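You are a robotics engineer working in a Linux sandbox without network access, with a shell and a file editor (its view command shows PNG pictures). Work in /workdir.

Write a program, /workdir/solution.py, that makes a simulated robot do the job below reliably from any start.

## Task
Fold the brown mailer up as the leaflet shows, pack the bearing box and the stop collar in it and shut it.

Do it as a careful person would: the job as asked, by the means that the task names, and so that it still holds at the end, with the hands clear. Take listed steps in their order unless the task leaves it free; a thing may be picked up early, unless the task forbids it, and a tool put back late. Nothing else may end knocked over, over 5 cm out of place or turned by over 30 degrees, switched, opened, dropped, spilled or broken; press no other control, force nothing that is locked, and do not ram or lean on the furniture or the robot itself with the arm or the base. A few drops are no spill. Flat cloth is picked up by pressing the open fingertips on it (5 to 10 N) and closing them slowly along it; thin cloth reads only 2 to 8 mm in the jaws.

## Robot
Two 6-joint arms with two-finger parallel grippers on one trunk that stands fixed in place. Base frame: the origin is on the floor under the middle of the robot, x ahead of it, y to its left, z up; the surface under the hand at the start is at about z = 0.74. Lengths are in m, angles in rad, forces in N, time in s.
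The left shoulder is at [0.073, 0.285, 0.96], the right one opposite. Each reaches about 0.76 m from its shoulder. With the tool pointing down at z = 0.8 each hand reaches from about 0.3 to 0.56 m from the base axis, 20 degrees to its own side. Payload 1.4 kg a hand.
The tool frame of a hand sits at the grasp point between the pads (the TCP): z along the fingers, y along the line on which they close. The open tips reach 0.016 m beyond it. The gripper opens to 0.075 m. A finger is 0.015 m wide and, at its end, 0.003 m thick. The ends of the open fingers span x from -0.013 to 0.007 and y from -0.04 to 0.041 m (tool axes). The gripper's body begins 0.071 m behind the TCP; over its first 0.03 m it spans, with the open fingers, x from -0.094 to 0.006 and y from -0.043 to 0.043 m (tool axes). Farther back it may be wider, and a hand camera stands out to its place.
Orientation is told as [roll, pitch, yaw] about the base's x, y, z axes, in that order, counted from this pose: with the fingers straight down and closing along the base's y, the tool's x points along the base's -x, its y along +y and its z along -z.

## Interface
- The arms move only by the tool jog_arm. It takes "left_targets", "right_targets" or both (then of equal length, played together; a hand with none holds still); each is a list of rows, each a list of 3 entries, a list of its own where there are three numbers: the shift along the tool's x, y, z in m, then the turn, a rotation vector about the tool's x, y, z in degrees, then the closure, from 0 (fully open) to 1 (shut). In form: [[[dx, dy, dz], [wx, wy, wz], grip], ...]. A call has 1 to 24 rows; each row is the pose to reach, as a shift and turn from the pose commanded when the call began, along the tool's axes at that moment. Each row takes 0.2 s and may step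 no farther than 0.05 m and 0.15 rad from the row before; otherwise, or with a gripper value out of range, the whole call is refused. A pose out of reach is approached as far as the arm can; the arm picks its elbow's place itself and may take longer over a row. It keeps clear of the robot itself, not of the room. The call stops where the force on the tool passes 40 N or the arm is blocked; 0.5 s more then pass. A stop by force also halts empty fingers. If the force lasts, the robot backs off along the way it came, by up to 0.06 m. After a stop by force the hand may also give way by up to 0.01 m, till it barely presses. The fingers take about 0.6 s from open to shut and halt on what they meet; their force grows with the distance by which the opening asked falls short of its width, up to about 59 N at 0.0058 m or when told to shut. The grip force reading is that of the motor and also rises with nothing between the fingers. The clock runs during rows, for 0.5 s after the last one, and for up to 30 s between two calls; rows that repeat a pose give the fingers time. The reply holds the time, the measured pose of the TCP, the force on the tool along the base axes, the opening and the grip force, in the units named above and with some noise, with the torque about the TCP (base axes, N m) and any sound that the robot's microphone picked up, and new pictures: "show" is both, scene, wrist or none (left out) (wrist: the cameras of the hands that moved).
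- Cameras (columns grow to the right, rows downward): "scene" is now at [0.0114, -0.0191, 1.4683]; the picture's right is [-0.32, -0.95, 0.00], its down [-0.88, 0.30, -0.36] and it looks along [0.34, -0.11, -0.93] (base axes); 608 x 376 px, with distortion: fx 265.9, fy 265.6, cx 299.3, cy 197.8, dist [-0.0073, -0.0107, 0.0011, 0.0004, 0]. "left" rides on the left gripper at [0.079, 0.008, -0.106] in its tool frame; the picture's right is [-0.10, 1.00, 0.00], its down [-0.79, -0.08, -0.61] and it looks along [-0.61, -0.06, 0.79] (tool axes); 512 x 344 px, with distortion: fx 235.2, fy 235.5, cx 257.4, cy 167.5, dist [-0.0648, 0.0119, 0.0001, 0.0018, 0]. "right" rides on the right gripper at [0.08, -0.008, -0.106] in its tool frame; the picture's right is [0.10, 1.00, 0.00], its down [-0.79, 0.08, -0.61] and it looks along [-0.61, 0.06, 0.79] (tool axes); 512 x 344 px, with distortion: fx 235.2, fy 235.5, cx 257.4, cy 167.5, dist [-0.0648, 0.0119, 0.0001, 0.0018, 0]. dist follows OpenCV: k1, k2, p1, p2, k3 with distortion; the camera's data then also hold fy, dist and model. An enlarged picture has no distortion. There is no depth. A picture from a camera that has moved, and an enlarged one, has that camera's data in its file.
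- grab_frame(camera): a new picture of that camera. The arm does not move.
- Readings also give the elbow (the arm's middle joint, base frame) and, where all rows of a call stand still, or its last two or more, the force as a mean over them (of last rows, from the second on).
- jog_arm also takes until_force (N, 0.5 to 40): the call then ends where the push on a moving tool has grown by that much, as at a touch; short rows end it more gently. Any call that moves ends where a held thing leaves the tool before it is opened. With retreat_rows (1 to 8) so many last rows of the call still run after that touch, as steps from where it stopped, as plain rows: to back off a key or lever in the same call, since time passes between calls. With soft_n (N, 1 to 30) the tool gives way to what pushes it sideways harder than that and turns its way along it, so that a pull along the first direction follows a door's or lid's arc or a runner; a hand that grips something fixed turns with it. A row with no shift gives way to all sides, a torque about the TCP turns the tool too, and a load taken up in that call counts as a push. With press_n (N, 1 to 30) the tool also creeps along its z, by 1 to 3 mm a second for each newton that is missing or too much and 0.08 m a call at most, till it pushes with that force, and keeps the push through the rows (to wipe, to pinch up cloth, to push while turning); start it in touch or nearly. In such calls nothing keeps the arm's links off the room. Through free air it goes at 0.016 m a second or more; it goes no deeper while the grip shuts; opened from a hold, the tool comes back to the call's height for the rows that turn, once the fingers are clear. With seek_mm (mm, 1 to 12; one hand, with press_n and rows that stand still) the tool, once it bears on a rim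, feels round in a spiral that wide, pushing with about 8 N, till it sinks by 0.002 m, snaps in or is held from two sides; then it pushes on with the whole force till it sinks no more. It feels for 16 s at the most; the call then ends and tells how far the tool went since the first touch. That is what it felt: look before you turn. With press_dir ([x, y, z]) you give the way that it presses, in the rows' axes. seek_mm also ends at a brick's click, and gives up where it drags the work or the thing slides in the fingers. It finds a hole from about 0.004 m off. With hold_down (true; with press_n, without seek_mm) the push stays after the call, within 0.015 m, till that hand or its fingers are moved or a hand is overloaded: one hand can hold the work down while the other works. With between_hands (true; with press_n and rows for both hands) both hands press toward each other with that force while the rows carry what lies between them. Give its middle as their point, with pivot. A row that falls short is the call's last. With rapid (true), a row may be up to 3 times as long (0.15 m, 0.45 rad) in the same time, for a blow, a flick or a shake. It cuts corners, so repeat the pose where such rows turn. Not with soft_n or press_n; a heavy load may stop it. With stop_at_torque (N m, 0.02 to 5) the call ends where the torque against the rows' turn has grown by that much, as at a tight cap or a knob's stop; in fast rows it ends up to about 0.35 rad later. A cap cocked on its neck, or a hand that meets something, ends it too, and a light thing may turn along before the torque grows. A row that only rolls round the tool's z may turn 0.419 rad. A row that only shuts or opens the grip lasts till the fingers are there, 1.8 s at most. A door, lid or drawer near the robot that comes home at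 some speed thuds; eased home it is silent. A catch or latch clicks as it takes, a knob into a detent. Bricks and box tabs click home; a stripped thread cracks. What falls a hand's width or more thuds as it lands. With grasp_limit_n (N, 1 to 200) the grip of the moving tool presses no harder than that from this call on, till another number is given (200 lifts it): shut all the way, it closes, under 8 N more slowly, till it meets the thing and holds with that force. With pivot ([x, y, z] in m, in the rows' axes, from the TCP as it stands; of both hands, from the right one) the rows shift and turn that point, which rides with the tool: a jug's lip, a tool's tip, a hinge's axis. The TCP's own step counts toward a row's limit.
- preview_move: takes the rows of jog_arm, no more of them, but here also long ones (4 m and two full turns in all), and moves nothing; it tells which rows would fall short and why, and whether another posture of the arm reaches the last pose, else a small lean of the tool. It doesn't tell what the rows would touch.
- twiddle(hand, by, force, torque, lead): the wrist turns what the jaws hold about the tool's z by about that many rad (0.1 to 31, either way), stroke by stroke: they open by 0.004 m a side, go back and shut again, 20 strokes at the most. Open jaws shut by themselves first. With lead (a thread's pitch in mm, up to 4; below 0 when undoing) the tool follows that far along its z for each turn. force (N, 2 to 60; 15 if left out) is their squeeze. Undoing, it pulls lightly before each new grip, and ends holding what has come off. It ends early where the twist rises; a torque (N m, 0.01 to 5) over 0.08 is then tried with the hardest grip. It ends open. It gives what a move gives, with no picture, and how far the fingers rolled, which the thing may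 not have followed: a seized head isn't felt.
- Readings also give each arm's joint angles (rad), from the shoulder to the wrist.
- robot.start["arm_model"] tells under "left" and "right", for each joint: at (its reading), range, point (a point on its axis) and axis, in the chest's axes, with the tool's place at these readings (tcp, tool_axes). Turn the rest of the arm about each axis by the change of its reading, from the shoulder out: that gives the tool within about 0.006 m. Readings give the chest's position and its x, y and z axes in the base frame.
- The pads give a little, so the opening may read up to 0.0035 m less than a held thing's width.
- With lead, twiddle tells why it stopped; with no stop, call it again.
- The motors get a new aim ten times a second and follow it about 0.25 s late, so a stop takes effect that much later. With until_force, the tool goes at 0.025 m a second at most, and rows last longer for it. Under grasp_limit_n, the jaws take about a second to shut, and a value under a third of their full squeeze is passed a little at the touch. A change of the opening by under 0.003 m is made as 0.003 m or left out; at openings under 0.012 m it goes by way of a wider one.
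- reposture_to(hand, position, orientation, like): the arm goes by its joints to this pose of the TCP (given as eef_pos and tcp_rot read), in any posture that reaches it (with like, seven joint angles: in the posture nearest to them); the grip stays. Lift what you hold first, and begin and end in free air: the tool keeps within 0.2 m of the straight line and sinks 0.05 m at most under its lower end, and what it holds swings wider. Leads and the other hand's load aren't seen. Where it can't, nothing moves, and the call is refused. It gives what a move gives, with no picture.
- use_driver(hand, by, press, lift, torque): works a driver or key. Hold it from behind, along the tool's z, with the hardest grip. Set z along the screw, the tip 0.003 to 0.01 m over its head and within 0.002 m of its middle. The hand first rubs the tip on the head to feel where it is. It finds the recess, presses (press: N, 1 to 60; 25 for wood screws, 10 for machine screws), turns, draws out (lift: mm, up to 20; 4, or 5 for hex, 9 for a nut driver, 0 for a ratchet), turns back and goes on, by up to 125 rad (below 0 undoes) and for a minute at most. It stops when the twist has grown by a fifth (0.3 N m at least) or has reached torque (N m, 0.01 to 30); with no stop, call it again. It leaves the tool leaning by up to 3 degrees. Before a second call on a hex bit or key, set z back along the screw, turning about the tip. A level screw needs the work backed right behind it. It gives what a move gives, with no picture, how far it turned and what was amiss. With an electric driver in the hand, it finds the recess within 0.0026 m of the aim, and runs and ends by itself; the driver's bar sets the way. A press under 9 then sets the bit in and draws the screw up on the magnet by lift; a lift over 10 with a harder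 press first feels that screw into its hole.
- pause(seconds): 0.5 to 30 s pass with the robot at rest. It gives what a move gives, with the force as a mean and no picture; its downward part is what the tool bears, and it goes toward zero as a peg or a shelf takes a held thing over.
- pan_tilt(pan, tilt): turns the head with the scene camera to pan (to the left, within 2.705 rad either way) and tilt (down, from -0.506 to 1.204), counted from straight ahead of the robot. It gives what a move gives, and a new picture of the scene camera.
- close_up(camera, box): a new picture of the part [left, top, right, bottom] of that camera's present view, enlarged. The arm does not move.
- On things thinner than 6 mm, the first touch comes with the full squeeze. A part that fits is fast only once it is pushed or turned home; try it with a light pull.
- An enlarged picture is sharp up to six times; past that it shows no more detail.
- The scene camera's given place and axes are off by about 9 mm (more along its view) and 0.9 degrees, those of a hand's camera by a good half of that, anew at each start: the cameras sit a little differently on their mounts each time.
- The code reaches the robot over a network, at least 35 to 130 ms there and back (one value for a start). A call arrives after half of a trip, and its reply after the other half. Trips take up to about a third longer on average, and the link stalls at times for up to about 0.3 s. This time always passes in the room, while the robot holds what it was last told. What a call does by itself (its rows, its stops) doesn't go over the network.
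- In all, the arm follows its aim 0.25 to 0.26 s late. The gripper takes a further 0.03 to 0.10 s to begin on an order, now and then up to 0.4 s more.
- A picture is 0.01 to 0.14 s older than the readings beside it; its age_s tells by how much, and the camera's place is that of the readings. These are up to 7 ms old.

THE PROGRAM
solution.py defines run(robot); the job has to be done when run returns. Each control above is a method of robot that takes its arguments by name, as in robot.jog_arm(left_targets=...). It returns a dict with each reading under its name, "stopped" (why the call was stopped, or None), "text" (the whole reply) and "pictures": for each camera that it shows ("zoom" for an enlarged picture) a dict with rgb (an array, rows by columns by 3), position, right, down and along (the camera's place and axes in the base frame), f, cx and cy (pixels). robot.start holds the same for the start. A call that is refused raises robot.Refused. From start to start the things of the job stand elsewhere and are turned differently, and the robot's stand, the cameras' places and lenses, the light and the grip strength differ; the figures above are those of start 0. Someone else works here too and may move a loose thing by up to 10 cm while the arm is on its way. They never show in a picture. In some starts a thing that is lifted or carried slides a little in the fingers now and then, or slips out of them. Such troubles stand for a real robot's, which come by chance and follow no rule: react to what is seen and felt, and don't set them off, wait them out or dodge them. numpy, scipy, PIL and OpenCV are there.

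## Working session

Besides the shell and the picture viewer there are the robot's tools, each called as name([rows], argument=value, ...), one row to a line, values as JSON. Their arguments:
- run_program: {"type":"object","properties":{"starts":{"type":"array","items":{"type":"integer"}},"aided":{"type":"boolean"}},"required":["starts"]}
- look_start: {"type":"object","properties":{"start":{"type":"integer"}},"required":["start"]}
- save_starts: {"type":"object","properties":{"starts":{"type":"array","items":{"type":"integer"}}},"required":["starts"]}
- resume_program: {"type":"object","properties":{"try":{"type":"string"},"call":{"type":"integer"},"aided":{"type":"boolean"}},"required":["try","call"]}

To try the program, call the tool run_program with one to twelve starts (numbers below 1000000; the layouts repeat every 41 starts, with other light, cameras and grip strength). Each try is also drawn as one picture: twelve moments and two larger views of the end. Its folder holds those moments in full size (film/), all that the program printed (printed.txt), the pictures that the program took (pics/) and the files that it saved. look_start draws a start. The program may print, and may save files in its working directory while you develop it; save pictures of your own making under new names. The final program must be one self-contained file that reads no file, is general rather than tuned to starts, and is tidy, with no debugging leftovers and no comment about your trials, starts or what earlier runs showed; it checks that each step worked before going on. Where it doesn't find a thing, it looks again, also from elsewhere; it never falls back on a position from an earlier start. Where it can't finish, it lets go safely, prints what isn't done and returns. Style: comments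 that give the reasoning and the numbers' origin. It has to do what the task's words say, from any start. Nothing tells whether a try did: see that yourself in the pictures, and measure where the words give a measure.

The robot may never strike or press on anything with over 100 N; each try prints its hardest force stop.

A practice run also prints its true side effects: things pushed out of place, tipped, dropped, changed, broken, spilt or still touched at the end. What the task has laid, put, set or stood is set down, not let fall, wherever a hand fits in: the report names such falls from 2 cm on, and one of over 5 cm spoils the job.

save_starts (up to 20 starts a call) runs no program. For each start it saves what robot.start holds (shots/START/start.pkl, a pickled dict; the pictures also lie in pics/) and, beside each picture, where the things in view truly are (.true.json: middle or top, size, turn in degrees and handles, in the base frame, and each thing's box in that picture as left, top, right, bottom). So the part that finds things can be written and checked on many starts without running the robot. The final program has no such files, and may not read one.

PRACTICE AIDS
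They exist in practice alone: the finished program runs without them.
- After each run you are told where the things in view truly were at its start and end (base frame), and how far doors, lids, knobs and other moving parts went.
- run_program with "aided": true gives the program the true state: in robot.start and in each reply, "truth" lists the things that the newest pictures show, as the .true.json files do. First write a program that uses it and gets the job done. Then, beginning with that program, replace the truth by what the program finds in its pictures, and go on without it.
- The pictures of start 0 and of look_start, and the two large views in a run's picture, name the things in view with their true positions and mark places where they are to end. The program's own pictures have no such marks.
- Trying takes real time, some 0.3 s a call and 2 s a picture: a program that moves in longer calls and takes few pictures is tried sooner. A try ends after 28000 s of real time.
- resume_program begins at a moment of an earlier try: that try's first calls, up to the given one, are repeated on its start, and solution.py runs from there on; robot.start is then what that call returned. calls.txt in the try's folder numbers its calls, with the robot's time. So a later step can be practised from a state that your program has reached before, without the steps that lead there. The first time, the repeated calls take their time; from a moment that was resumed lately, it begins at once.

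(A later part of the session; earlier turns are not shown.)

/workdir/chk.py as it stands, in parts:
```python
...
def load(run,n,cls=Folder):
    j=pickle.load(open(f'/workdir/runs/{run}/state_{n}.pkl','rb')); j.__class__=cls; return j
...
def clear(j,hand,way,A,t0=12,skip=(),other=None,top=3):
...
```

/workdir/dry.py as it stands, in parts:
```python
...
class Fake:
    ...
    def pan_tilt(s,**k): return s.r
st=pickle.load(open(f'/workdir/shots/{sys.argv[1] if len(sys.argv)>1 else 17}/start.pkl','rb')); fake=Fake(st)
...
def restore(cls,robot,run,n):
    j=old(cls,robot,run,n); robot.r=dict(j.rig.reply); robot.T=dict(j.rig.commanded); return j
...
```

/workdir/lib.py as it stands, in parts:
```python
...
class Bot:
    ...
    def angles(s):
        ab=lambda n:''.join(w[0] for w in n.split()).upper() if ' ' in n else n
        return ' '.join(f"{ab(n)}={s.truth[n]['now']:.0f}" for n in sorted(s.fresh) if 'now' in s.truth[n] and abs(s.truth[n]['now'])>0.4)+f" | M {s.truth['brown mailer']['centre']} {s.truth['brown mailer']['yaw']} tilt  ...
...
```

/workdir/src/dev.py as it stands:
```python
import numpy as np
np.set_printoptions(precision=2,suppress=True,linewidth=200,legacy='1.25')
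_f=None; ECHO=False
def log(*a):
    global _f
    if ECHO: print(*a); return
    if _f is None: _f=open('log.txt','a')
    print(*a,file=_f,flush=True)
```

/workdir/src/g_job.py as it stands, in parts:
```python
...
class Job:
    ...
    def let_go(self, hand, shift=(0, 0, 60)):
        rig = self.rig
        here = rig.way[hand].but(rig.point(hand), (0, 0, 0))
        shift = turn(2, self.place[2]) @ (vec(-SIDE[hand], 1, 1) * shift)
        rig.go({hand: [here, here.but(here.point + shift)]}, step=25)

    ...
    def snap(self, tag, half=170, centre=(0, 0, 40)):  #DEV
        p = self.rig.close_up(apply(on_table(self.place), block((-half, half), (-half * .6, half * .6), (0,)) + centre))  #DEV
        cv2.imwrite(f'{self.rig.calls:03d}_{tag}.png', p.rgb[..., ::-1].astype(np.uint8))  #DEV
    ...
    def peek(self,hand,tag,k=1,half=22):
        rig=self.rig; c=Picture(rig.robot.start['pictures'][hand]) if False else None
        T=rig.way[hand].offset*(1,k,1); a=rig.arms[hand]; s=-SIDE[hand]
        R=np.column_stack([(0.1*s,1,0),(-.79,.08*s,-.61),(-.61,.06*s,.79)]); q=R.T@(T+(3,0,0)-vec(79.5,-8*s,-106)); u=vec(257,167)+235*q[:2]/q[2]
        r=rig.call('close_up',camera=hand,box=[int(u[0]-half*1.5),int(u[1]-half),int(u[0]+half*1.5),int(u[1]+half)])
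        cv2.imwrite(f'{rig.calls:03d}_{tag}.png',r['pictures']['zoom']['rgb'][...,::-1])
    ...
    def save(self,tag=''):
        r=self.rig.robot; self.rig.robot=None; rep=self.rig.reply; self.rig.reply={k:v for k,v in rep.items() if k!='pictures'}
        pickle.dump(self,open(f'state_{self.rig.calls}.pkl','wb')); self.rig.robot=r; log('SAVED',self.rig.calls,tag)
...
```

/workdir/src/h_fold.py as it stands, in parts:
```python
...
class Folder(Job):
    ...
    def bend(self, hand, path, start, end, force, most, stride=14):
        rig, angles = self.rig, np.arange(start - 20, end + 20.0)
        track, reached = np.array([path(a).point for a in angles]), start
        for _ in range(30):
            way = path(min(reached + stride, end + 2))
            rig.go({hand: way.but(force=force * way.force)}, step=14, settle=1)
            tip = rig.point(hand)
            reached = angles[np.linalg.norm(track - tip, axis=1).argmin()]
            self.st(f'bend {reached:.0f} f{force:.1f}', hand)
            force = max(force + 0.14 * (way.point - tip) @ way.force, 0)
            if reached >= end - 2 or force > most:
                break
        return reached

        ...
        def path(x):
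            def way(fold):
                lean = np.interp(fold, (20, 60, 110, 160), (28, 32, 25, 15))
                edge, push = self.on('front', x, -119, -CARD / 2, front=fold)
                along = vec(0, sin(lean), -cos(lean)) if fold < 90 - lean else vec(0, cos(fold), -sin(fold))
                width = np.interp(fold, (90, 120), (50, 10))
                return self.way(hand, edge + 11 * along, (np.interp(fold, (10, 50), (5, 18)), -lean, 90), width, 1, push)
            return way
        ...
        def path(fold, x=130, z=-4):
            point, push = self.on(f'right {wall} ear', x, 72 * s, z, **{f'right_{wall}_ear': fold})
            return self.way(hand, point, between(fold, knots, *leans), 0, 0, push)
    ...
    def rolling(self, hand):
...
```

```bash
cd /workdir && ./rr 70 | sed -E 's/(LBE|LFE)=8[34] //g; s/RLW=22 //'; ./vv 2 0.8
```

```text
/workdir/runs/036_start17/
248 423s down r [155.1 -7.4 4] e[2 -4 -0] F[-5.6 -0.8 27.2] w74.5 | BW=58 FW=64 RBE=81 RFE=83 M[413, -16, 742] -92.0
249 425s closed r [160.2 -6.4 3.4] e[7 -3 -1] F[-1.4 -0.1 28.2] w70.6 | BW=58 FW=64 RBE=81 RFE=83 M[413, -19, 742] -92.0
250 428s tilted r [159.9 -9.5 6.4] e[7 -6 2] F[1.8 -0.1 25.6] w65.7 | BW=58 FW=64 RBE=88 RFE=83 RIW=20 RWT=12 M[413, -19, 742] -92.0
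252 431s peeled r [152.2 -9.2 63.2] e[2 -1 -2] F[0.3 0.3 -1.2] w75.0 | BW=58 FW=64 RBE=81 RFE=83 RIW=3 M[413, -19, 742] -92.0
[417.27 -22.96 -91.78]
255 442s hold l [-41.6 -2.7 4.1] e[-2 -3 1] F[0.3 -1.1 19.8] w43.9 | BW=58 FW=64 RBE=81 RFE=83 RIW=3 M[413, -19, 741] -92.0
256 443s under r [218.5 -6.7 1.1] e[5 1 -1] F[3.4 -0.9 2.3] w0.0 | BW=58 FW=64 RBE=81 RFE=83 RIW=3 M[413, -19, 741] -92.0
257 445s bend 13 f1.2 r [208.6 -6.2 43.5] e[4 2 -0] F[1.9 0.3 -0.2] w0.0 | BW=58 FW=64 RBE=81 RFE=83 RIW=13 ROW=11 RWT=9 M[413, -19, 741] -92.0
258 446s bend 28 f1.5 r [188.6 -6.7 72.3] e[-0 1 2] F[1.4 0.6 -0.6] w0.0 | BW=58 FW=64 RBE=81 RFE=83 RIW=16 ROW=24 RWT=12 M[413, -19, 741] -92.0
259 447s bend 43 f1.3 r [166.6 -5.2 93.5] e[-0 3 3] F[1.2 2.5 0] w0.0 | BW=58 FW=64 RBE=81 RFE=83 RIW=14 ROW=40 RWT=10 M[413, -19, 741] -92.0
260 449s bend 58 f1.1 r [140 -6.5 106.9] e[-1 1 3] F[0.8 1.1 -0.1] w13.8 | BW=58 FW=64 RBE=81 RFE=83 RIW=13 ROW=56 RWT=9 M[413, -19, 741] -92.0
261 451s bend 72 f0.9 r [113.1 -7.2 111.2] e[0 1 1] F[1.3 1.2 1] w30.7 | BW=58 FW=64 RBE=81 RFE=83 RIW=12 ROW=71 RWT=8 M[413, -19, 741] -92.0
262 453s bend 86 f0.9 r [86.6 -7.1 112] e[-0 1 3] F[1.3 0.6 0.8] w45.9 | BW=58 FW=64 RBE=86 RFE=87 RIW=11 ROW=85 RWT=7 M[413, -19, 741] -92.0
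263 454s bend 96 f1.0 r [69.5 -9.4 105] e[2 -1 0] F[2.2 -0.8 1.1] w56.0 | BW=58 FW=64 RBE=98 RFE=100 RIW=11 ROW=94 RWT=7 M[413, -19, 741] -92.0
SAVED 264 
265 455s bend 37 f1.5 r [56.5 -9.3 103.7] e[-1 1 5] F[1.3 -0.2 2.5] w59.2 | BW=58 FW=64 RBE=105 RFE=108 RIW=14 ROW=98 RWT=11 M[413, -19, 741] -92.0
266 456s bend 45 f1.9 r [48.9 -7.7 99.4] e[-2 5 7] F[0.9 1.1 2.6] w64.1 | BW=58 FW=64 RBE=108 RFE=112 RIW=18 ROW=99 RWT=17 M[413, -19, 741] -92.0
267 457s bend 51 f2.6 r [44.6 -7.2 96] e[-3 7 9] F[0.7 1.3 2.7] w64.2 | BW=58 FW=63 RBE=108 RFE=112 RIW=19 ROW=100 RWT=23 M[413, -19, 741] -92.0
268 458s bend 57 f3.6 r [43.3 -8.6 90.3] e[-3 6 6] F[-0 1.1 3.4] w64.2 | BW=58 FW=63 RBE=109 RFE=112 RIW=20 ROW=100 RWT=30 M[413, -19, 741] -92.0
269 459s bend 60 f4.3 r [45.1 -10.3 85.9] e[-2 5 3] F[0.8 0.7 2.2] w64.2 | BW=58 FW=63 RBE=109 RFE=111 RIW=20 ROW=99 RWT=33 M[413, -19, 741] -92.0
270 460s bend 60 f4.7 r [44.3 -11.1 85.7] e[-2 4 3] F[-0.6 0.7 2.8] w64.2 | BW=58 FW=63 RBE=109 RFE=111 RIW=20 ROW=99 RWT=34 M[413, -19, 741] -92.0
271 461s bend 60 f5.0 r [45.6 -9 85.8] e[-1 6 3] F[0.1 2.4 2.8] w64.2 | BW=58 FW=63 RBE=109 RFE=111 RIW=19 ROW=99 RWT=36 M[413, -19, 741] -92.0
272 462s bend 62 f5.3 r [46.2 -11.4 84.3] e[-0 4 1] F[0.3 1.1 3.3] w64.2 | BW=58 FW=63 RBE=108 RFE=111 RIW=19 ROW=99 RWT=38 M[413, -19, 741] -92.0
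273 463s bend 63 f5.5 r [46.4 -12.1 83.8] e[-0 3 1] F[0.4 0.4 2.8] w64.2 | BW=58 FW=63 RBE=108 RFE=111 RIW=19 ROW=99 RWT=38 M[413, -19, 741] -92.0
SAVED 274 
275 465s bend 68 f2.5 r [46.3 -12 80.7] e[-1 6 4] F[0.8 0.9 2.4] w57.5 | BW=58 FW=63 RBE=109 RFE=111 RIW=20 ROW=99 RWT=42 M[413, -19, 741] -92.0
276 466s bend 71 f3.0 r [45.7 -12.1 78.9] e[-2 6 4] F[-0 1.2 2.4] w57.5 | BW=58 FW=63 RBE=109 RFE=111 RIW=20 ROW=98 RWT=45 M[413, -19, 741] -92.0
277 467s bend 72 f3.6 r [46.1 -12 78.3] e[-2 7 5] F[-0.7 1.2 2.7] w54.5 | BW=58 FW=63 RBE=108 RFE=110 RIW=20 ROW=97 RWT=49 M[413, -19, 741] -92.0
278 468s bend 76 f4.2 r [46.8 -12.8 76.8] e[-1 6 4] F[-0.7 0.3 3] w54.5 | BW=58 FW=63 RBE=107 RFE=109 RIW=20 ROW=96 RWT=52 M[413, -19, 741] -92.0
279 469s bend 79 f4.8 r [47.4 -12.6 74.6] e[-1 7 4] F[-0.7 0.6 4.6] w51.7 | BW=58 FW=63 RBE=105 RFE=106 RIW=23 ROW=95 RWT=56 M[413, -19, 741] -92.0
280 470s bend 81 f5.3 r [48.1 -12.1 73.8] e[-1 8 5] F[-0.6 0.8 4.2] w51.7 | BW=58 FW=63 RBE=105 RFE=106 RIW=24 ROW=95 RWT=56 M[413, -19, 741] -92.0
281 471s bend 82 f6.0 r [48.1 -12.1 73.1] e[-1 8 6] F[-0.3 0.3 5.4] w51.7 | BW=58 FW=63 RBE=105 RFE=107 RIW=26 ROW=95 RWT=56 M[413, -19, 741] -92.0
282 472s bend 79 f6.8 r [48.4 -9.6 73.5] e[-1 10 7] F[-1.1 2.8 4.9] w51.7 | BW=59 FW=63 RBE=106 RFE=106 RIW=29 ROW=95 RWT=54 M[413, -19, 741] -92.0
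283 473s bend 80 f7.7 r [48.8 -9.1 73.3] e[-0 11 5] F[-1.5 1.8 6] w51.7 | BW=59 FW=63 RBE=105 RFE=106 RIW=31 ROW=95 RWT=54 M[413, -19, 741] -92.0
284 474s bend 87 f8.4 r [49.3 -12.8 70.1] e[0 7 2] F[-1.6 0.6 5] w51.9 | BW=59 FW=63 RBE=105 RFE=105 RIW=34 ROW=94 RWT=53 M[413, -19, 741] -92.0
285 475s bend 92 f8.6 r [49.5 -11.4 69.4] e[0 9 6] F[-1.9 0.4 7.8] w49.3 | BW=59 FW=63 RBE=104 RFE=103 RIW=47 ROW=94 RWT=47 M[413, -19, 741] -92.0
287 476s bend 100 f2.5 r [46.5 -12.2 64.2] e[-12 8 21] F[1.5 -3.7 10.2] w38.4 | BW=60 FW=63 RBE=109 RFE=111 RIW=54 ROW=99 RWT=42 M[413, -19, 741] -92.0
288 477s bend 100 f5.8 r [44.7 -9.4 65.8] e[-7 11 10] F[-2.8 1 6.5] w46.3 | BW=61 FW=63 RBE=109 RFE=110 RIW=54 ROW=98 RWT=42 M[413, -19, 741] -92.0
289 478s bend 100 f7.5 r [44.1 -8.8 66.6] e[-8 11 11] F[-5.2 0.6 8.1] w46.4 | BW=61 FW=63 RBE=109 RFE=110 RIW=55 ROW=98 RWT=42 M[413, -19, 741] -92.0
28.04:07
```

View /workdir/v/m.png

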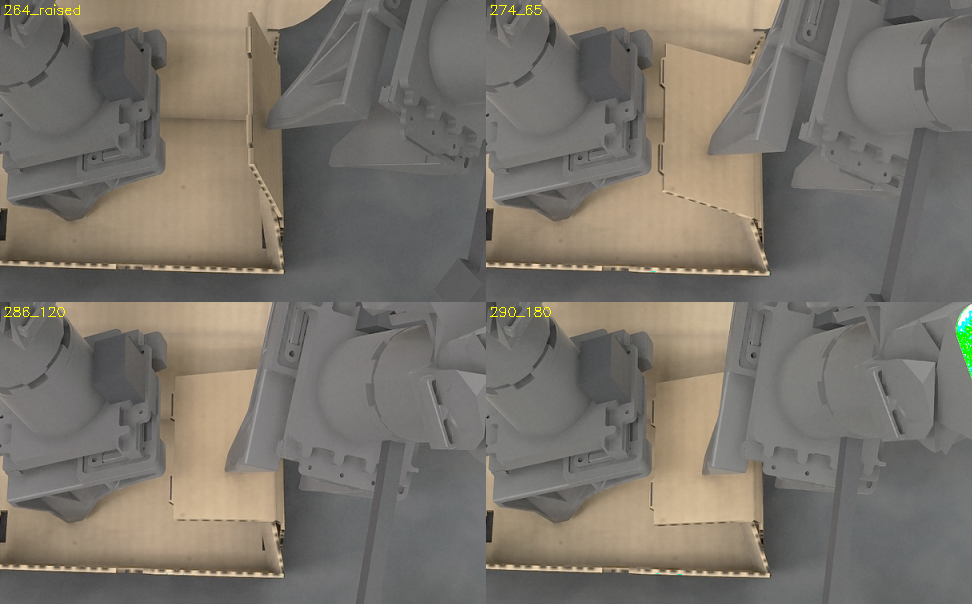

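```bash
cd /workdir && cat > p2.py <<'E'
from chk import *
j=load('036_start17',274); A={'front':63,'back':58,'right wing':22,**{f'{h} {w} ear':83 for h in SIDE for w in ('front','back')}}
print(j.place)
for w,z,th in ((75,62,60),(40,48,90)):
  for lean in (55,62,68):
    print('ears',clear(j,'left',j.way('left',(66,0,z),(lean,0,90),w),{**A,'front':th,'back':th},top=5))
E
python3 p2.py
cat > solution.py <<'E'
import sys; sys.path.insert(0,'/workdir/src')
from h_fold import *
def run(robot):
    j=Folder.restore(robot,'036_start17',274); rig=j.rig; R,Lh='right','left'; j.place=j.place+vec(0,4.5,0)
    j.let_go(Lh,(35,0,100))
    W=lambda z,w,f=0: j.way(Lh,(66,0,z),(62,0,90),w,0,(0,0,-f))
    rig.go({Lh:[W(105,75),W(72,75)]},step=25); j.st('over',Lh); j.snap('over',130,(-40,0,60))
    for z,w,f in ((58,75,3),(56,66,5),(54,56,6),(52,46,6),(49,36,6),(47,30,6)):
        rig.go({Lh:W(z,w,f)},step=8,settle=1); j.st('press',Lh)
    j.snap('pressed',130,(0,0,60)); j.save()
    p=j.rolling(R)
    j.bend(R,p,60,120,2.5,10,stride=14); j.snap('120',130,(60,0,60))
    j.bend(R,p,120,176,2.5,10,stride=14); j.snap('180',130,(60,0,60)); j.save()
    robot.pan_tilt(pan=2.5,tilt=-0.5)
E
sed -i 's/way = path(min(reached + stride, end + 2))/way = path(min(reached + stride, end + 4))/; s/if reached >= end - 2 or force > most/if reached >= end - 3 or force > most/' src/h_fold.py; ./dry.py
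```

```text
[417.27 -22.96 -91.78]
ears [-66   0  62] [-55   0 -90] LBE=5@51 LFE=5@51 | tab=44 ik=34
ears [-66   0  62] [-62   0 -90] LBE=1@54 LFE=1@54 LI=23@151 LW=37@92 | tab=26 ik=27
ears [-66   0  62] [-68   0 -90] LFE=-0@54 LBE=-0@54 LI=8@150 LW=36@92 | tab=11 ik=22
ears [-66   0  48] [-55   0 -90] LFE=-1@41 LBE=-1@41 LW=9@123 lid=9@111 tuck=10@132 | tab=30 ik=34
ears [-66   0  48] [-62   0 -90] LBE=-1@36 LFE=-1@36 LI=9@151 LW=9@85 lid=12@131 | tab=12 ik=27
ears [-66   0  48] [-68   0 -90] LI=-1@159 LFE=-1@39 LBE=-1@39 LW=9@119 lid=21@86 | tab=-3 ik=22
dry ok, t=489
```

```bash
cd /workdir && sed -i 's/(66,0,z),(62,0,90)/(70,0,z),(59,0,90)/' solution.py && ./dry.py
```

```text
dry ok, t=488
```

resume_program(try="036_start17", call=274, aided=true)

```text
start 17: the program ran to its end; ended at 505 s after 36 calls; force stops 0; side effects: spares mailer right side is still touched; spares mailer right inner is still touched; spares mailer left front ear is still touched; picture: runs/037_start17/film.png
truly, at the start (base frame, m): brown mailer middle [0.416, -0.052, 0.741], turned -105.0 degrees; bearing box middle [0.534, 0.222, 0.749], turned 45.0 degrees; brown mailer inside top [0.42, -0.053, 0.743], turned -105.0 degrees; stop collar middle [0.528, -0.239, 0.748], turned 26.0 degrees; brown mailer right inner wall middle [0.367, -0.24, 0.742], turned to -0.0 degrees (shut 90.0, open 0.0); brown mailer right wall top middle [0.376, -0.207, 0.742], turned to -0.0 degrees (shut 90.0, open 0.0); brown mailer right outer wall middle [0.385, -0.173, 0.742], turned to 0.0 degrees (shut 90.0, open 0.0); brown mailer right front ear middle [0.303, -0.141, 0.742], turned to 0.0 degrees (shut 90.0, open 0.0); brown mailer left inner wall middle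 [0.465, 0.136, 0.742], turned to 0.0 degrees (shut 90.0, open 0.0)
truly, at the end (base frame, m): brown mailer middle [0.413, -0.027, 0.741], turned -92.0 degrees; bearing box middle [0.431, 0.495, 0.749], turned 45.0 degrees; brown mailer inside top [0.417, -0.027, 0.743], turned -92.0 degrees; brown mailer right wall top middle [0.41, -0.119, 0.808], turned to 29.8 degrees (shut 90.0, open 0.0); brown mailer right inner wall middle [0.411, -0.099, 0.786], turned to 112.9 degrees (shut 90.0, open 0.0); brown mailer right front ear middle [0.37, -0.116, 0.777], turned to 89.7 degrees (shut 90.0, open 0.0); brown mailer right outer wall middle [0.41, -0.121, 0.773], turned to 89.6 degrees (shut 90.0, open 0.0); brown mailer left front ear middle [0.367, 0.084, 0.775], turned to 37.9 degrees (shut 90.0, open 0.0); brown mailer left outer wall middle [0.417, 0.098, 0.742], turned to 0.1 degrees (shut 90.0, open 0.0); brown mailer left back ear middle [0.46, 0.066, 0.778], turned to 78.6 degrees (shut 90.0, open 0.0); brown mailer right back ear middle [0.453, -0.119, 0.778], turned to 89.4 degrees (shut 90.0, open 0.0); brown mailer left wall top middle [0.418, 0.132, 0.742], turned to -0.3 degrees (shut 90.0, open 0.0); brown mailer front wall middle [0.348, -0.025, 0.771], turned to 74.0 degrees (shut 90.0, open 0.0); brown mailer left inner wall middle [0.42, 0.167, 0.742], turned to 0.3 degrees (shut 90.0, open 0.0); brown mailer back wall middle [0.48, -0.029, 0.771], turned to 70.6 degrees (shut 90.0, open 0.0); brown mailer right lid wing middle [0.498, -0.134, 0.856], turned to 21.4 degrees (shut 90.0, open 0.0)
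truly, parts that move: brown mailer right inner wall turns from 90 (shut) to 0 (open) degrees: -0 at the start, -0 to 112.9 on the way, 112.9 at the end; brown mailer right wall top turns from 90 (shut) to 0 (open) degrees: -0 at the start, -0.3 to 57.8 on the way, 29.8 at the end; brown mailer right outer wall turns from 90 (shut) to 0 (open) degrees: 0 at the start, -0.1 to 99.6 on the way, 89.6 at the end; brown mailer right front ear turns from 90 (shut) to 0 (open) degrees: 0 at the start, 0 to 112.3 on the way, 89.7 at the end; brown mailer left inner wall turns from 90 (shut) to 0 (open) degrees: 0 at the start, 0 to 0.3 on the way, 0.3 at the end; brown mailer left wall top turns from 90 (shut) to 0 (open) degrees: -0.4 at the start, -0.4 to -0.3 on the way, -0.3 at the end; brown mailer right lid wing turns from 90 (shut) to 0 (open) degrees: 21.5 at the start, 21.4 to 21.5 on the way, 21.4 at the end; brown mailer left front ear turns from 90 (shut) to 0 (open) degrees: 83.7 at the start, 37.9 to 83.7 on the way, 37.9 at the end
```

```bash
cd /workdir && ./rr 70 | sed -E 's/RLW=22 //'; ./vv 2 0.8
```

```text
/workdir/runs/037_start17/
276 468s over l [-69.8 0.7 73.9] e[0 1 2] F[-0.6 -0.8 0.1] w74.7 | BW=58 FW=63 LBE=83 LFE=84 RBE=108 RFE=110 RIW=19 ROW=98 RWT=38 M[413, -19, 741] -92.0
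278 470s press l [-71 -2.5 59.2] e[-1 -2 1] F[-1.6 -2 4.2] w74.6 | BW=57 FW=63 LBE=84 LFE=84 RBE=108 RFE=110 RIW=19 ROW=98 RWT=39 M[413, -19, 741] -92.0
279 471s press l [-70.1 -0.3 59.6] e[-0 -0 4] F[-0.6 -1.5 7.3] w66.0 | BW=59 FW=63 LBE=84 LFE=84 RBE=108 RFE=110 RIW=19 ROW=98 RWT=39 M[413, -19, 741] -92.0
280 473s press l [-69.6 -1.1 58.2] e[0 -1 4] F[-0.6 -3 8.5] w55.8 | BW=63 FW=64 LBE=84 LFE=83 RBE=110 RFE=110 RIW=19 ROW=98 RWT=39 M[413, -19, 741] -92.0
281 474s press l [-70.2 -1.3 56] e[-0 -1 4] F[-1.3 -3 8.5] w46.1 | BW=66 FW=66 LBE=83 LFE=82 RBE=111 RFE=111 RIW=19 ROW=98 RWT=40 M[413, -19, 741] -92.0
282 476s press l [-78.2 -7.2 38.2] e[-8 -7 -11] F[-0.3 -0.7 4.8] w36.0 | FW=68 LBE=82 LFE=52 RBE=112 RFE=111 RIW=19 RLW=21 ROW=97 RWT=43 M[413, -19, 741] -93.0
283 477s press l [-79.3 -7 36.3] e[-9 -7 -11] F[-1.5 -1.2 4.6] w30.2 | FW=71 LBE=82 LFE=51 RBE=111 RFE=111 RIW=19 RLW=21 ROW=96 RWT=44 M[413, -19, 741] -93.0
SAVED 284 
285 478s bend 74 f2.5 r [50.4 -13.5 78.3] e[3 3 -1] F[0.3 0.5 1.6] w59.9 | BW=70 FW=71 LBE=82 LFE=51 RBE=112 RFE=112 RIW=20 ROW=97 RWT=49 M[413, -19, 741] -93.0
286 480s bend 82 f2.4 r [51.4 -13.9 74.5] e[3 6 3] F[1.2 0.3 1.8] w53.6 | BW=70 FW=72 LBE=82 LFE=50 RBE=111 RFE=111 RIW=24 ROW=96 RWT=53 M[413, -19, 741] -93.0
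287 480s bend 86 f2.8 r [51.2 -14.3 71.8] e[2 6 5] F[1.5 -0.5 3.4] w50.7 | BW=70 FW=72 LBE=82 LFE=50 RBE=110 RFE=110 RIW=27 ROW=95 RWT=56 M[412, -19, 741] -93.0
288 481s bend 93 f3.5 r [51.2 -13.5 69] e[2 6 5] F[-0.5 -0.2 3.1] w50.7 | BW=70 FW=72 LBE=82 LFE=50 RBE=110 RFE=110 RIW=32 ROW=95 RWT=58 M[412, -19, 741] -93.0
289 482s bend 99 f4.1 r [51.5 -14 65.4] e[1 6 6] F[-0.2 -0.4 3.7] w47.8 | BW=70 FW=72 LBE=82 LFE=49 RBE=110 RFE=109 RIW=42 ROW=95 RWT=55 M[412, -19, 741] -92.0
290 483s bend 106 f4.8 r [54.7 -11.9 61.7] e[3 8 6] F[-0.2 0.5 5.5] w47.8 | BW=69 FW=72 LBE=82 LFE=49 RBE=107 RFE=106 RIW=59 ROW=95 RWT=48 M[412, -19, 741] -92.0
291 484s bend 114 f5.4 r [58.3 -12 57.8] e[5 8 6] F[-0.9 -0.4 5.9] w44.1 | BW=69 FW=72 LBE=82 LFE=48 RBE=104 RFE=104 RIW=76 ROW=94 RWT=43 M[412, -20, 741] -92.0
292 485s bend 119 f5.8 r [60.5 -12 56] e[6 8 7] F[-0.4 -0.3 7.1] w41.3 | BW=69 FW=72 LBE=81 LFE=47 RBE=104 RFE=103 RIW=82 ROW=94 RWT=40 M[412, -21, 741] -92.0
294 487s bend 123 f2.5 r [57.9 -12.7 51.5] e[-0 7 8] F[0.3 -0.8 4.6] w38.4 | BW=69 FW=72 LBE=80 LFE=46 RBE=102 RFE=102 RIW=85 ROW=94 RWT=39 M[412, -22, 741] -92.0
295 488s bend 125 f3.4 r [60.1 -12.2 50.8] e[1 8 9] F[-0.5 -1.2 5.4] w35.6 | BW=69 FW=72 LBE=80 LFE=45 RBE=101 RFE=100 RIW=88 ROW=93 RWT=38 M[412, -23, 741] -92.0
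296 489s bend 126 f4.2 r [61.3 -10.3 51] e[1 10 11] F[-0.7 -0.2 6.8] w35.6 | BW=69 FW=72 LBE=80 LFE=44 RBE=100 RFE=100 RIW=91 ROW=93 RWT=36 M[412, -23, 741] -92.0
297 490s bend 127 f5.1 r [62.6 -10.4 50.7] e[2 10 11] F[-1.1 -1.2 8.2] w35.7 | BW=69 FW=72 LBE=80 LFE=44 RBE=98 RFE=98 RIW=94 ROW=92 RWT=35 M[412, -23, 741] -92.0
298 491s bend 128 f5.9 r [64 -10 50.7] e[3 10 11] F[-1.6 -0.9 9.3] w35.7 | BW=69 FW=72 LBE=80 LFE=44 RBE=96 RFE=97 RIW=96 ROW=92 RWT=35 M[412, -23, 741] -92.0
299 492s bend 133 f6.7 r [66.4 -10.9 49.5] e[5 9 11] F[-2.1 -1.9 9.6] w35.7 | BW=69 FW=73 LBE=80 LFE=44 RBE=95 RFE=95 RIW=98 ROW=91 RWT=34 M[412, -23, 741] -92.0
300 493s bend 140 f7.1 r [71.4 -9.8 49] e[7 10 13] F[-0.9 -1.5 11.4] w30.4 | BW=69 FW=72 LBE=79 LFE=42 RBE=90 RFE=91 RIW=103 ROW=90 RWT=33 M[413, -26, 741] -92.0
301 494s bend 146 f7.2 r [74.1 -11 48] e[6 9 15] F[-2.3 -3.1 11.4] w28.7 | BW=69 FW=73 LBE=79 LFE=41 RBE=89 RFE=89 RIW=107 ROW=89 RWT=30 M[413, -26, 741] -92.0
302 496s bend 152 f7.3 r [77.1 -10.1 47.5] e[6 10 16] F[-1.3 -3 11.8] w26.7 | BW=69 FW=73 LBE=79 LFE=41 RBE=89 RFE=90 RIW=111 ROW=90 RWT=29 M[413, -27, 741] -92.0
303 497s bend 155 f7.4 r [78.5 -10.9 47.5] e[3 9 18] F[-2 -3.6 12.7] w25.7 | BW=69 FW=73 LBE=79 LFE=40 RBE=89 RFE=90 RIW=112 ROW=90 RWT=29 M[413, -27, 741] -92.0
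304 498s bend 160 f7.5 r [80.9 -9.6 47.5] e[4 10 19] F[-1.8 -2.8 11.2] w25.5 | BW=69 FW=73 LBE=79 LFE=40 RBE=89 RFE=90 RIW=113 ROW=90 RWT=29 M[413, -27, 741] -92.0
305 499s bend 166 f7.5 r [82.6 -10.8 46.8] e[2 9 19] F[-1.3 -3.5 11.3] w25.4 | BW=70 FW=73 LBE=79 LFE=40 RBE=89 RFE=90 RIW=113 ROW=90 RWT=29 M[413, -27, 741] -92.0
306 500s bend 172 f7.4 r [85 -10.2 46.8] e[1 10 20] F[-2 -3.4 11.5] w25.2 | BW=70 FW=73 LBE=79 LFE=39 RBE=89 RFE=90 RIW=113 ROW=90 RWT=29 M[413, -27, 741] -92.0
307 501s bend 172 f7.3 r [84.8 -10.3 46.6] e[1 10 20] F[-1.9 -3.7 10.9] w25.1 | BW=70 FW=73 LBE=79 LFE=39 RBE=89 RFE=90 RIW=113 ROW=90 RWT=30 M[413, -27, 741] -92.0
308 502s bend 175 f7.2 r [85.8 -11 46] e[2 9 19] F[-0.9 -3.7 11] w25.1 | BW=70 FW=74 LBE=79 LFE=39 RBE=89 RFE=90 RIW=113 ROW=90 RWT=30 M[413, -27, 741] -92.0
SAVED 309 
28.04:11
```

View /workdir/v/m.png

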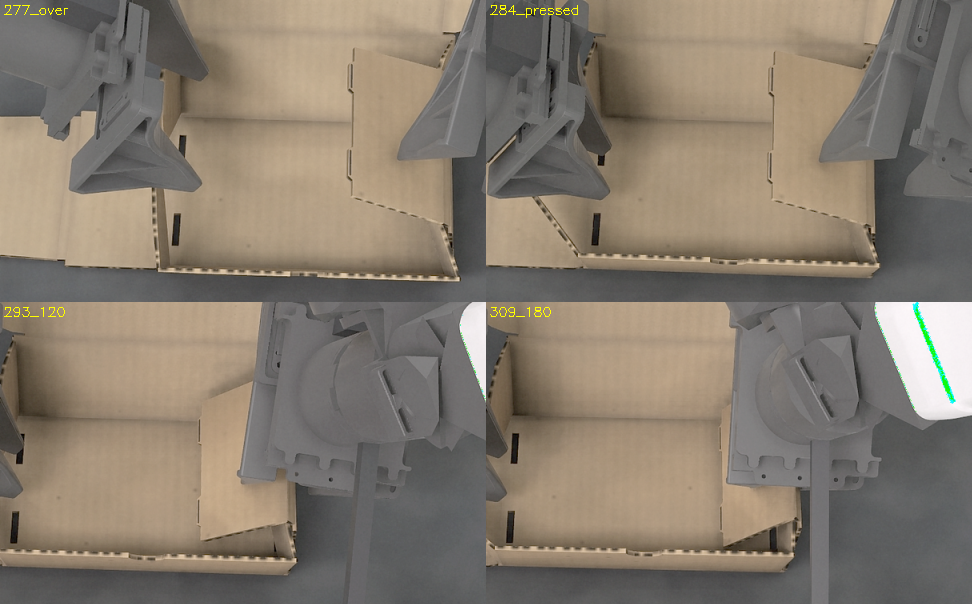

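```bash
cd /workdir
cat > solution.py <<'E'
import sys; sys.path.insert(0,'/workdir/src')
from h_fold import *
def run(robot):
    j=Folder.restore(robot,'034_start17',246); rig=j.rig; R,Lh='right','left'; j.angles.update({'back':58,'front':64})
    W=lambda z,w,f=0,y=0: j.way(Lh,(95,y,z),(8,-3,90),w,0,(0,0,-f))
    rig.go({Lh:[W(130,75,0,5),W(74,75,0,6)]},step=30,settle=1); j.st('over',Lh); j.snap('over',60,(-90,0,60)); j.peek(Lh,'a',1,60)
    for z,w,f,y in ((66,75,3,6),(66,75,8,6),(65,66,8,4),(63,57,8,2),(60,48,8,1),(57,39,8,0),(54,30,8,0),(51,22,8,0),(48,16,8,0)):
        rig.go({Lh:W(z,w,f,y)},step=8,settle=1); j.st('press',Lh)
        if w in (57,30): j.snap('w%d'%w,60,(-90,0,60))
    j.snap('pressed',60,(-90,0,60)); j.peek(Lh,'b',1,60); j.save()
    robot.pan_tilt(pan=2.5,tilt=-0.5)
E
./dry.py
```

```text
dry ok, t=435
```

resume_program(try="034_start17", call=246, aided=true)

```text
start 17: the program ran to its end; ended at 440 s after 17 calls; force stops 0; side effects: spares mailer left back ear is still touched; spares mailer flap is still touched; picture: runs/038_start17/film.png
truly, at the start (base frame, m): brown mailer middle [0.416, -0.052, 0.741], turned -105.0 degrees; bearing box middle [0.534, 0.222, 0.749], turned 45.0 degrees; brown mailer inside top [0.42, -0.053, 0.743], turned -105.0 degrees; stop collar middle [0.528, -0.239, 0.748], turned 26.0 degrees; brown mailer right inner wall middle [0.367, -0.24, 0.742], turned to -0.0 degrees (shut 90.0, open 0.0); brown mailer right wall top middle [0.376, -0.207, 0.742], turned to -0.0 degrees (shut 90.0, open 0.0); brown mailer right outer wall middle [0.385, -0.173, 0.742], turned to 0.0 degrees (shut 90.0, open 0.0); brown mailer right front ear middle [0.303, -0.141, 0.742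], turned to 0.0 degrees (shut 90.0, open 0.0); brown mailer left inner wall middle [0.465, 0.136, 0.742], turned to 0.0 degrees (shut 90.0, open 0.0)
truly, at the end (base frame, m): brown mailer middle [0.413, -0.017, 0.741], turned -92.0 degrees; bearing box middle [0.431, 0.495, 0.749], turned 45.0 degrees; brown mailer inside top [0.417, -0.017, 0.743], turned -92.0 degrees; stop collar middle [0.423, -0.498, 0.748], turned 27.0 degrees; brown mailer left front ear middle [0.375, 0.08, 0.777], turned to 78.6 degrees (shut 90.0, open 0.0); brown mailer left back ear middle [0.448, 0.078, 0.771], turned to 76.8 degrees (shut 90.0, open 0.0); brown mailer left outer wall middle [0.418, 0.108, 0.742], turned to 0.0 degrees (shut 90.0, open 0.0); brown mailer left wall top middle [0.419, 0.143, 0.742], turned to -0.4 degrees (shut 90.0, open 0.0); brown mailer left lid wing middle [0.48, 0.086, 0.859], turned to 0.0 degrees (shut 90.0, open 0.0); brown mailer left inner wall middle [0.42, 0.177, 0.742], turned to 0.3 degrees (shut 90.0, open 0.0); brown mailer back wall middle [0.469, -0.019, 0.773], turned to 91.6 degrees (shut 90.0, open 0.0); brown mailer front wall middle [0.347, -0.014, 0.771], turned to 73.3 degrees (shut 90.0, open 0.0); brown mailer lid middle [0.476, -0.019, 0.859], turned to -10.4 degrees (shut 90.0, open 0.0); brown mailer tuck flap middle [0.49, -0.02, 0.94], turned to -2.6 degrees (shut 90.0, open 0.0); brown mailer right front ear middle [0.368, -0.108, 0.778], turned to 83.4 degrees (shut 90.0, open 0.0); brown mailer right back ear middle [0.44, -0.112, 0.771], turned to 81.0 degrees (shut 90.0, open 0.0)
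truly, parts that move: brown mailer right inner wall turns from 90 (shut) to 0 (open) degrees: -0 at the start, -0 to 0.3 on the way, 0.3 at the end; brown mailer right wall top turns from 90 (shut) to 0 (open) degrees: -0 at the start, -0.3 to -0 on the way, -0.3 at the end; brown mailer right outer wall turns from 90 (shut) to 0 (open) degrees: 0 at the start, 0 to 0 on the way, 0 at the end; brown mailer right front ear turns from 90 (shut) to 0 (open) degrees: 0 at the start, 0 to 83.4 on the way, 83.4 at the end; brown mailer left inner wall turns from 90 (shut) to 0 (open) degrees: 0 at the start, 0 to 0.3 on the way, 0.3 at the end; brown mailer left wall top turns from 90 (shut) to 0 (open) degrees: -0.4 at the start, -0.4 to -0.4 on the way, -0.4 at the end; brown mailer right lid wing turns from 90 (shut) to 0 (open) degrees: 21.5 at the start, 21.5 to 21.5 on the way, 21.5 at the end; brown mailer left front ear turns from 90 (shut) to 0 (open) degrees: 83.7 at the start, 78.6 to 84.9 on the way, 78.6 at the end
```

```bash
cd /workdir && ./rr 70 | sed -E 's/RLW=22 //'; ./vv 3 0.7
```

```text
/workdir/runs/038_start17/
247 422s over l [-94.4 7.9 77.7] e[1 2 4] F[0.3 0.3 0] w75.0 | BW=58 FW=64 LBE=83 LFE=84 RBE=81 RFE=83 M[413, -16, 742] -92.0
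250 424s press l [-94.9 6.2 66.1] e[0 0 0] F[0.8 1 2.4] w74.9 | BW=58 FW=66 LBE=83 LFE=85 RBE=81 RFE=83 M[413, -16, 741] -92.0
251 425s press l [-94.1 12.9 65] e[1 7 -1] F[-0.6 2.9 7.3] w74.7 | BW=58 FW=70 LBE=83 LFE=85 RBE=81 RFE=83 M[413, -16, 742] -92.0
252 426s press l [-96.8 9.2 62.9] e[-2 5 -2] F[0.3 1.5 6.7] w66.0 | BW=63 FW=72 LBE=79 LFE=82 RBE=81 RFE=83 M[413, -16, 741] -92.0
253 428s press l [-97 8.2 62] e[-2 6 -1] F[-0.9 2.1 8.3] w56.8 | BW=68 FW=73 LBE=78 LFE=81 RBE=81 RFE=83 M[413, -16, 741] -92.0
255 430s press l [-99.1 6.4 60] e[-4 5 -0] F[-1 0.7 8.6] w47.6 | BW=73 FW=76 LBE=77 LFE=80 lid=-1 RBE=81 RFE=83 M[413, -16, 741] -92.0
256 432s press l [-99.2 4 57.2] e[-4 4 0] F[-0.5 0.4 6] w38.2 | BW=78 FW=78 LBE=76 LFE=79 lid=-1 RBE=81 RFE=83 M[413, -16, 741] -92.0
257 434s press l [-99.1 3.5 55.2] e[-4 3 1] F[-1.5 0.4 7.1] w29.4 | BW=81 FW=80 LBE=76 LFE=79 lid=-1 RBE=81 RFE=83 M[413, -17, 741] -92.0
259 435s press l [-97.6 -3.7 48.5] e[-3 -4 -2] F[-0.2 -0.6 6] w21.6 | BW=89 FW=74 LBE=77 LFE=79 lid=-7 RBE=81 RFE=83 TF=-2 M[413, -17, 741] -92.0
260 436s press l [-99.5 -6.7 44.4] e[-5 -7 -4] F[-0.8 -1.7 6.3] w16.3 | BW=92 FW=73 LBE=77 LFE=79 lid=-10 RBE=81 RFE=83 TF=-3 M[413, -17, 742] -92.0
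SAVED 262 
28.04:14
```

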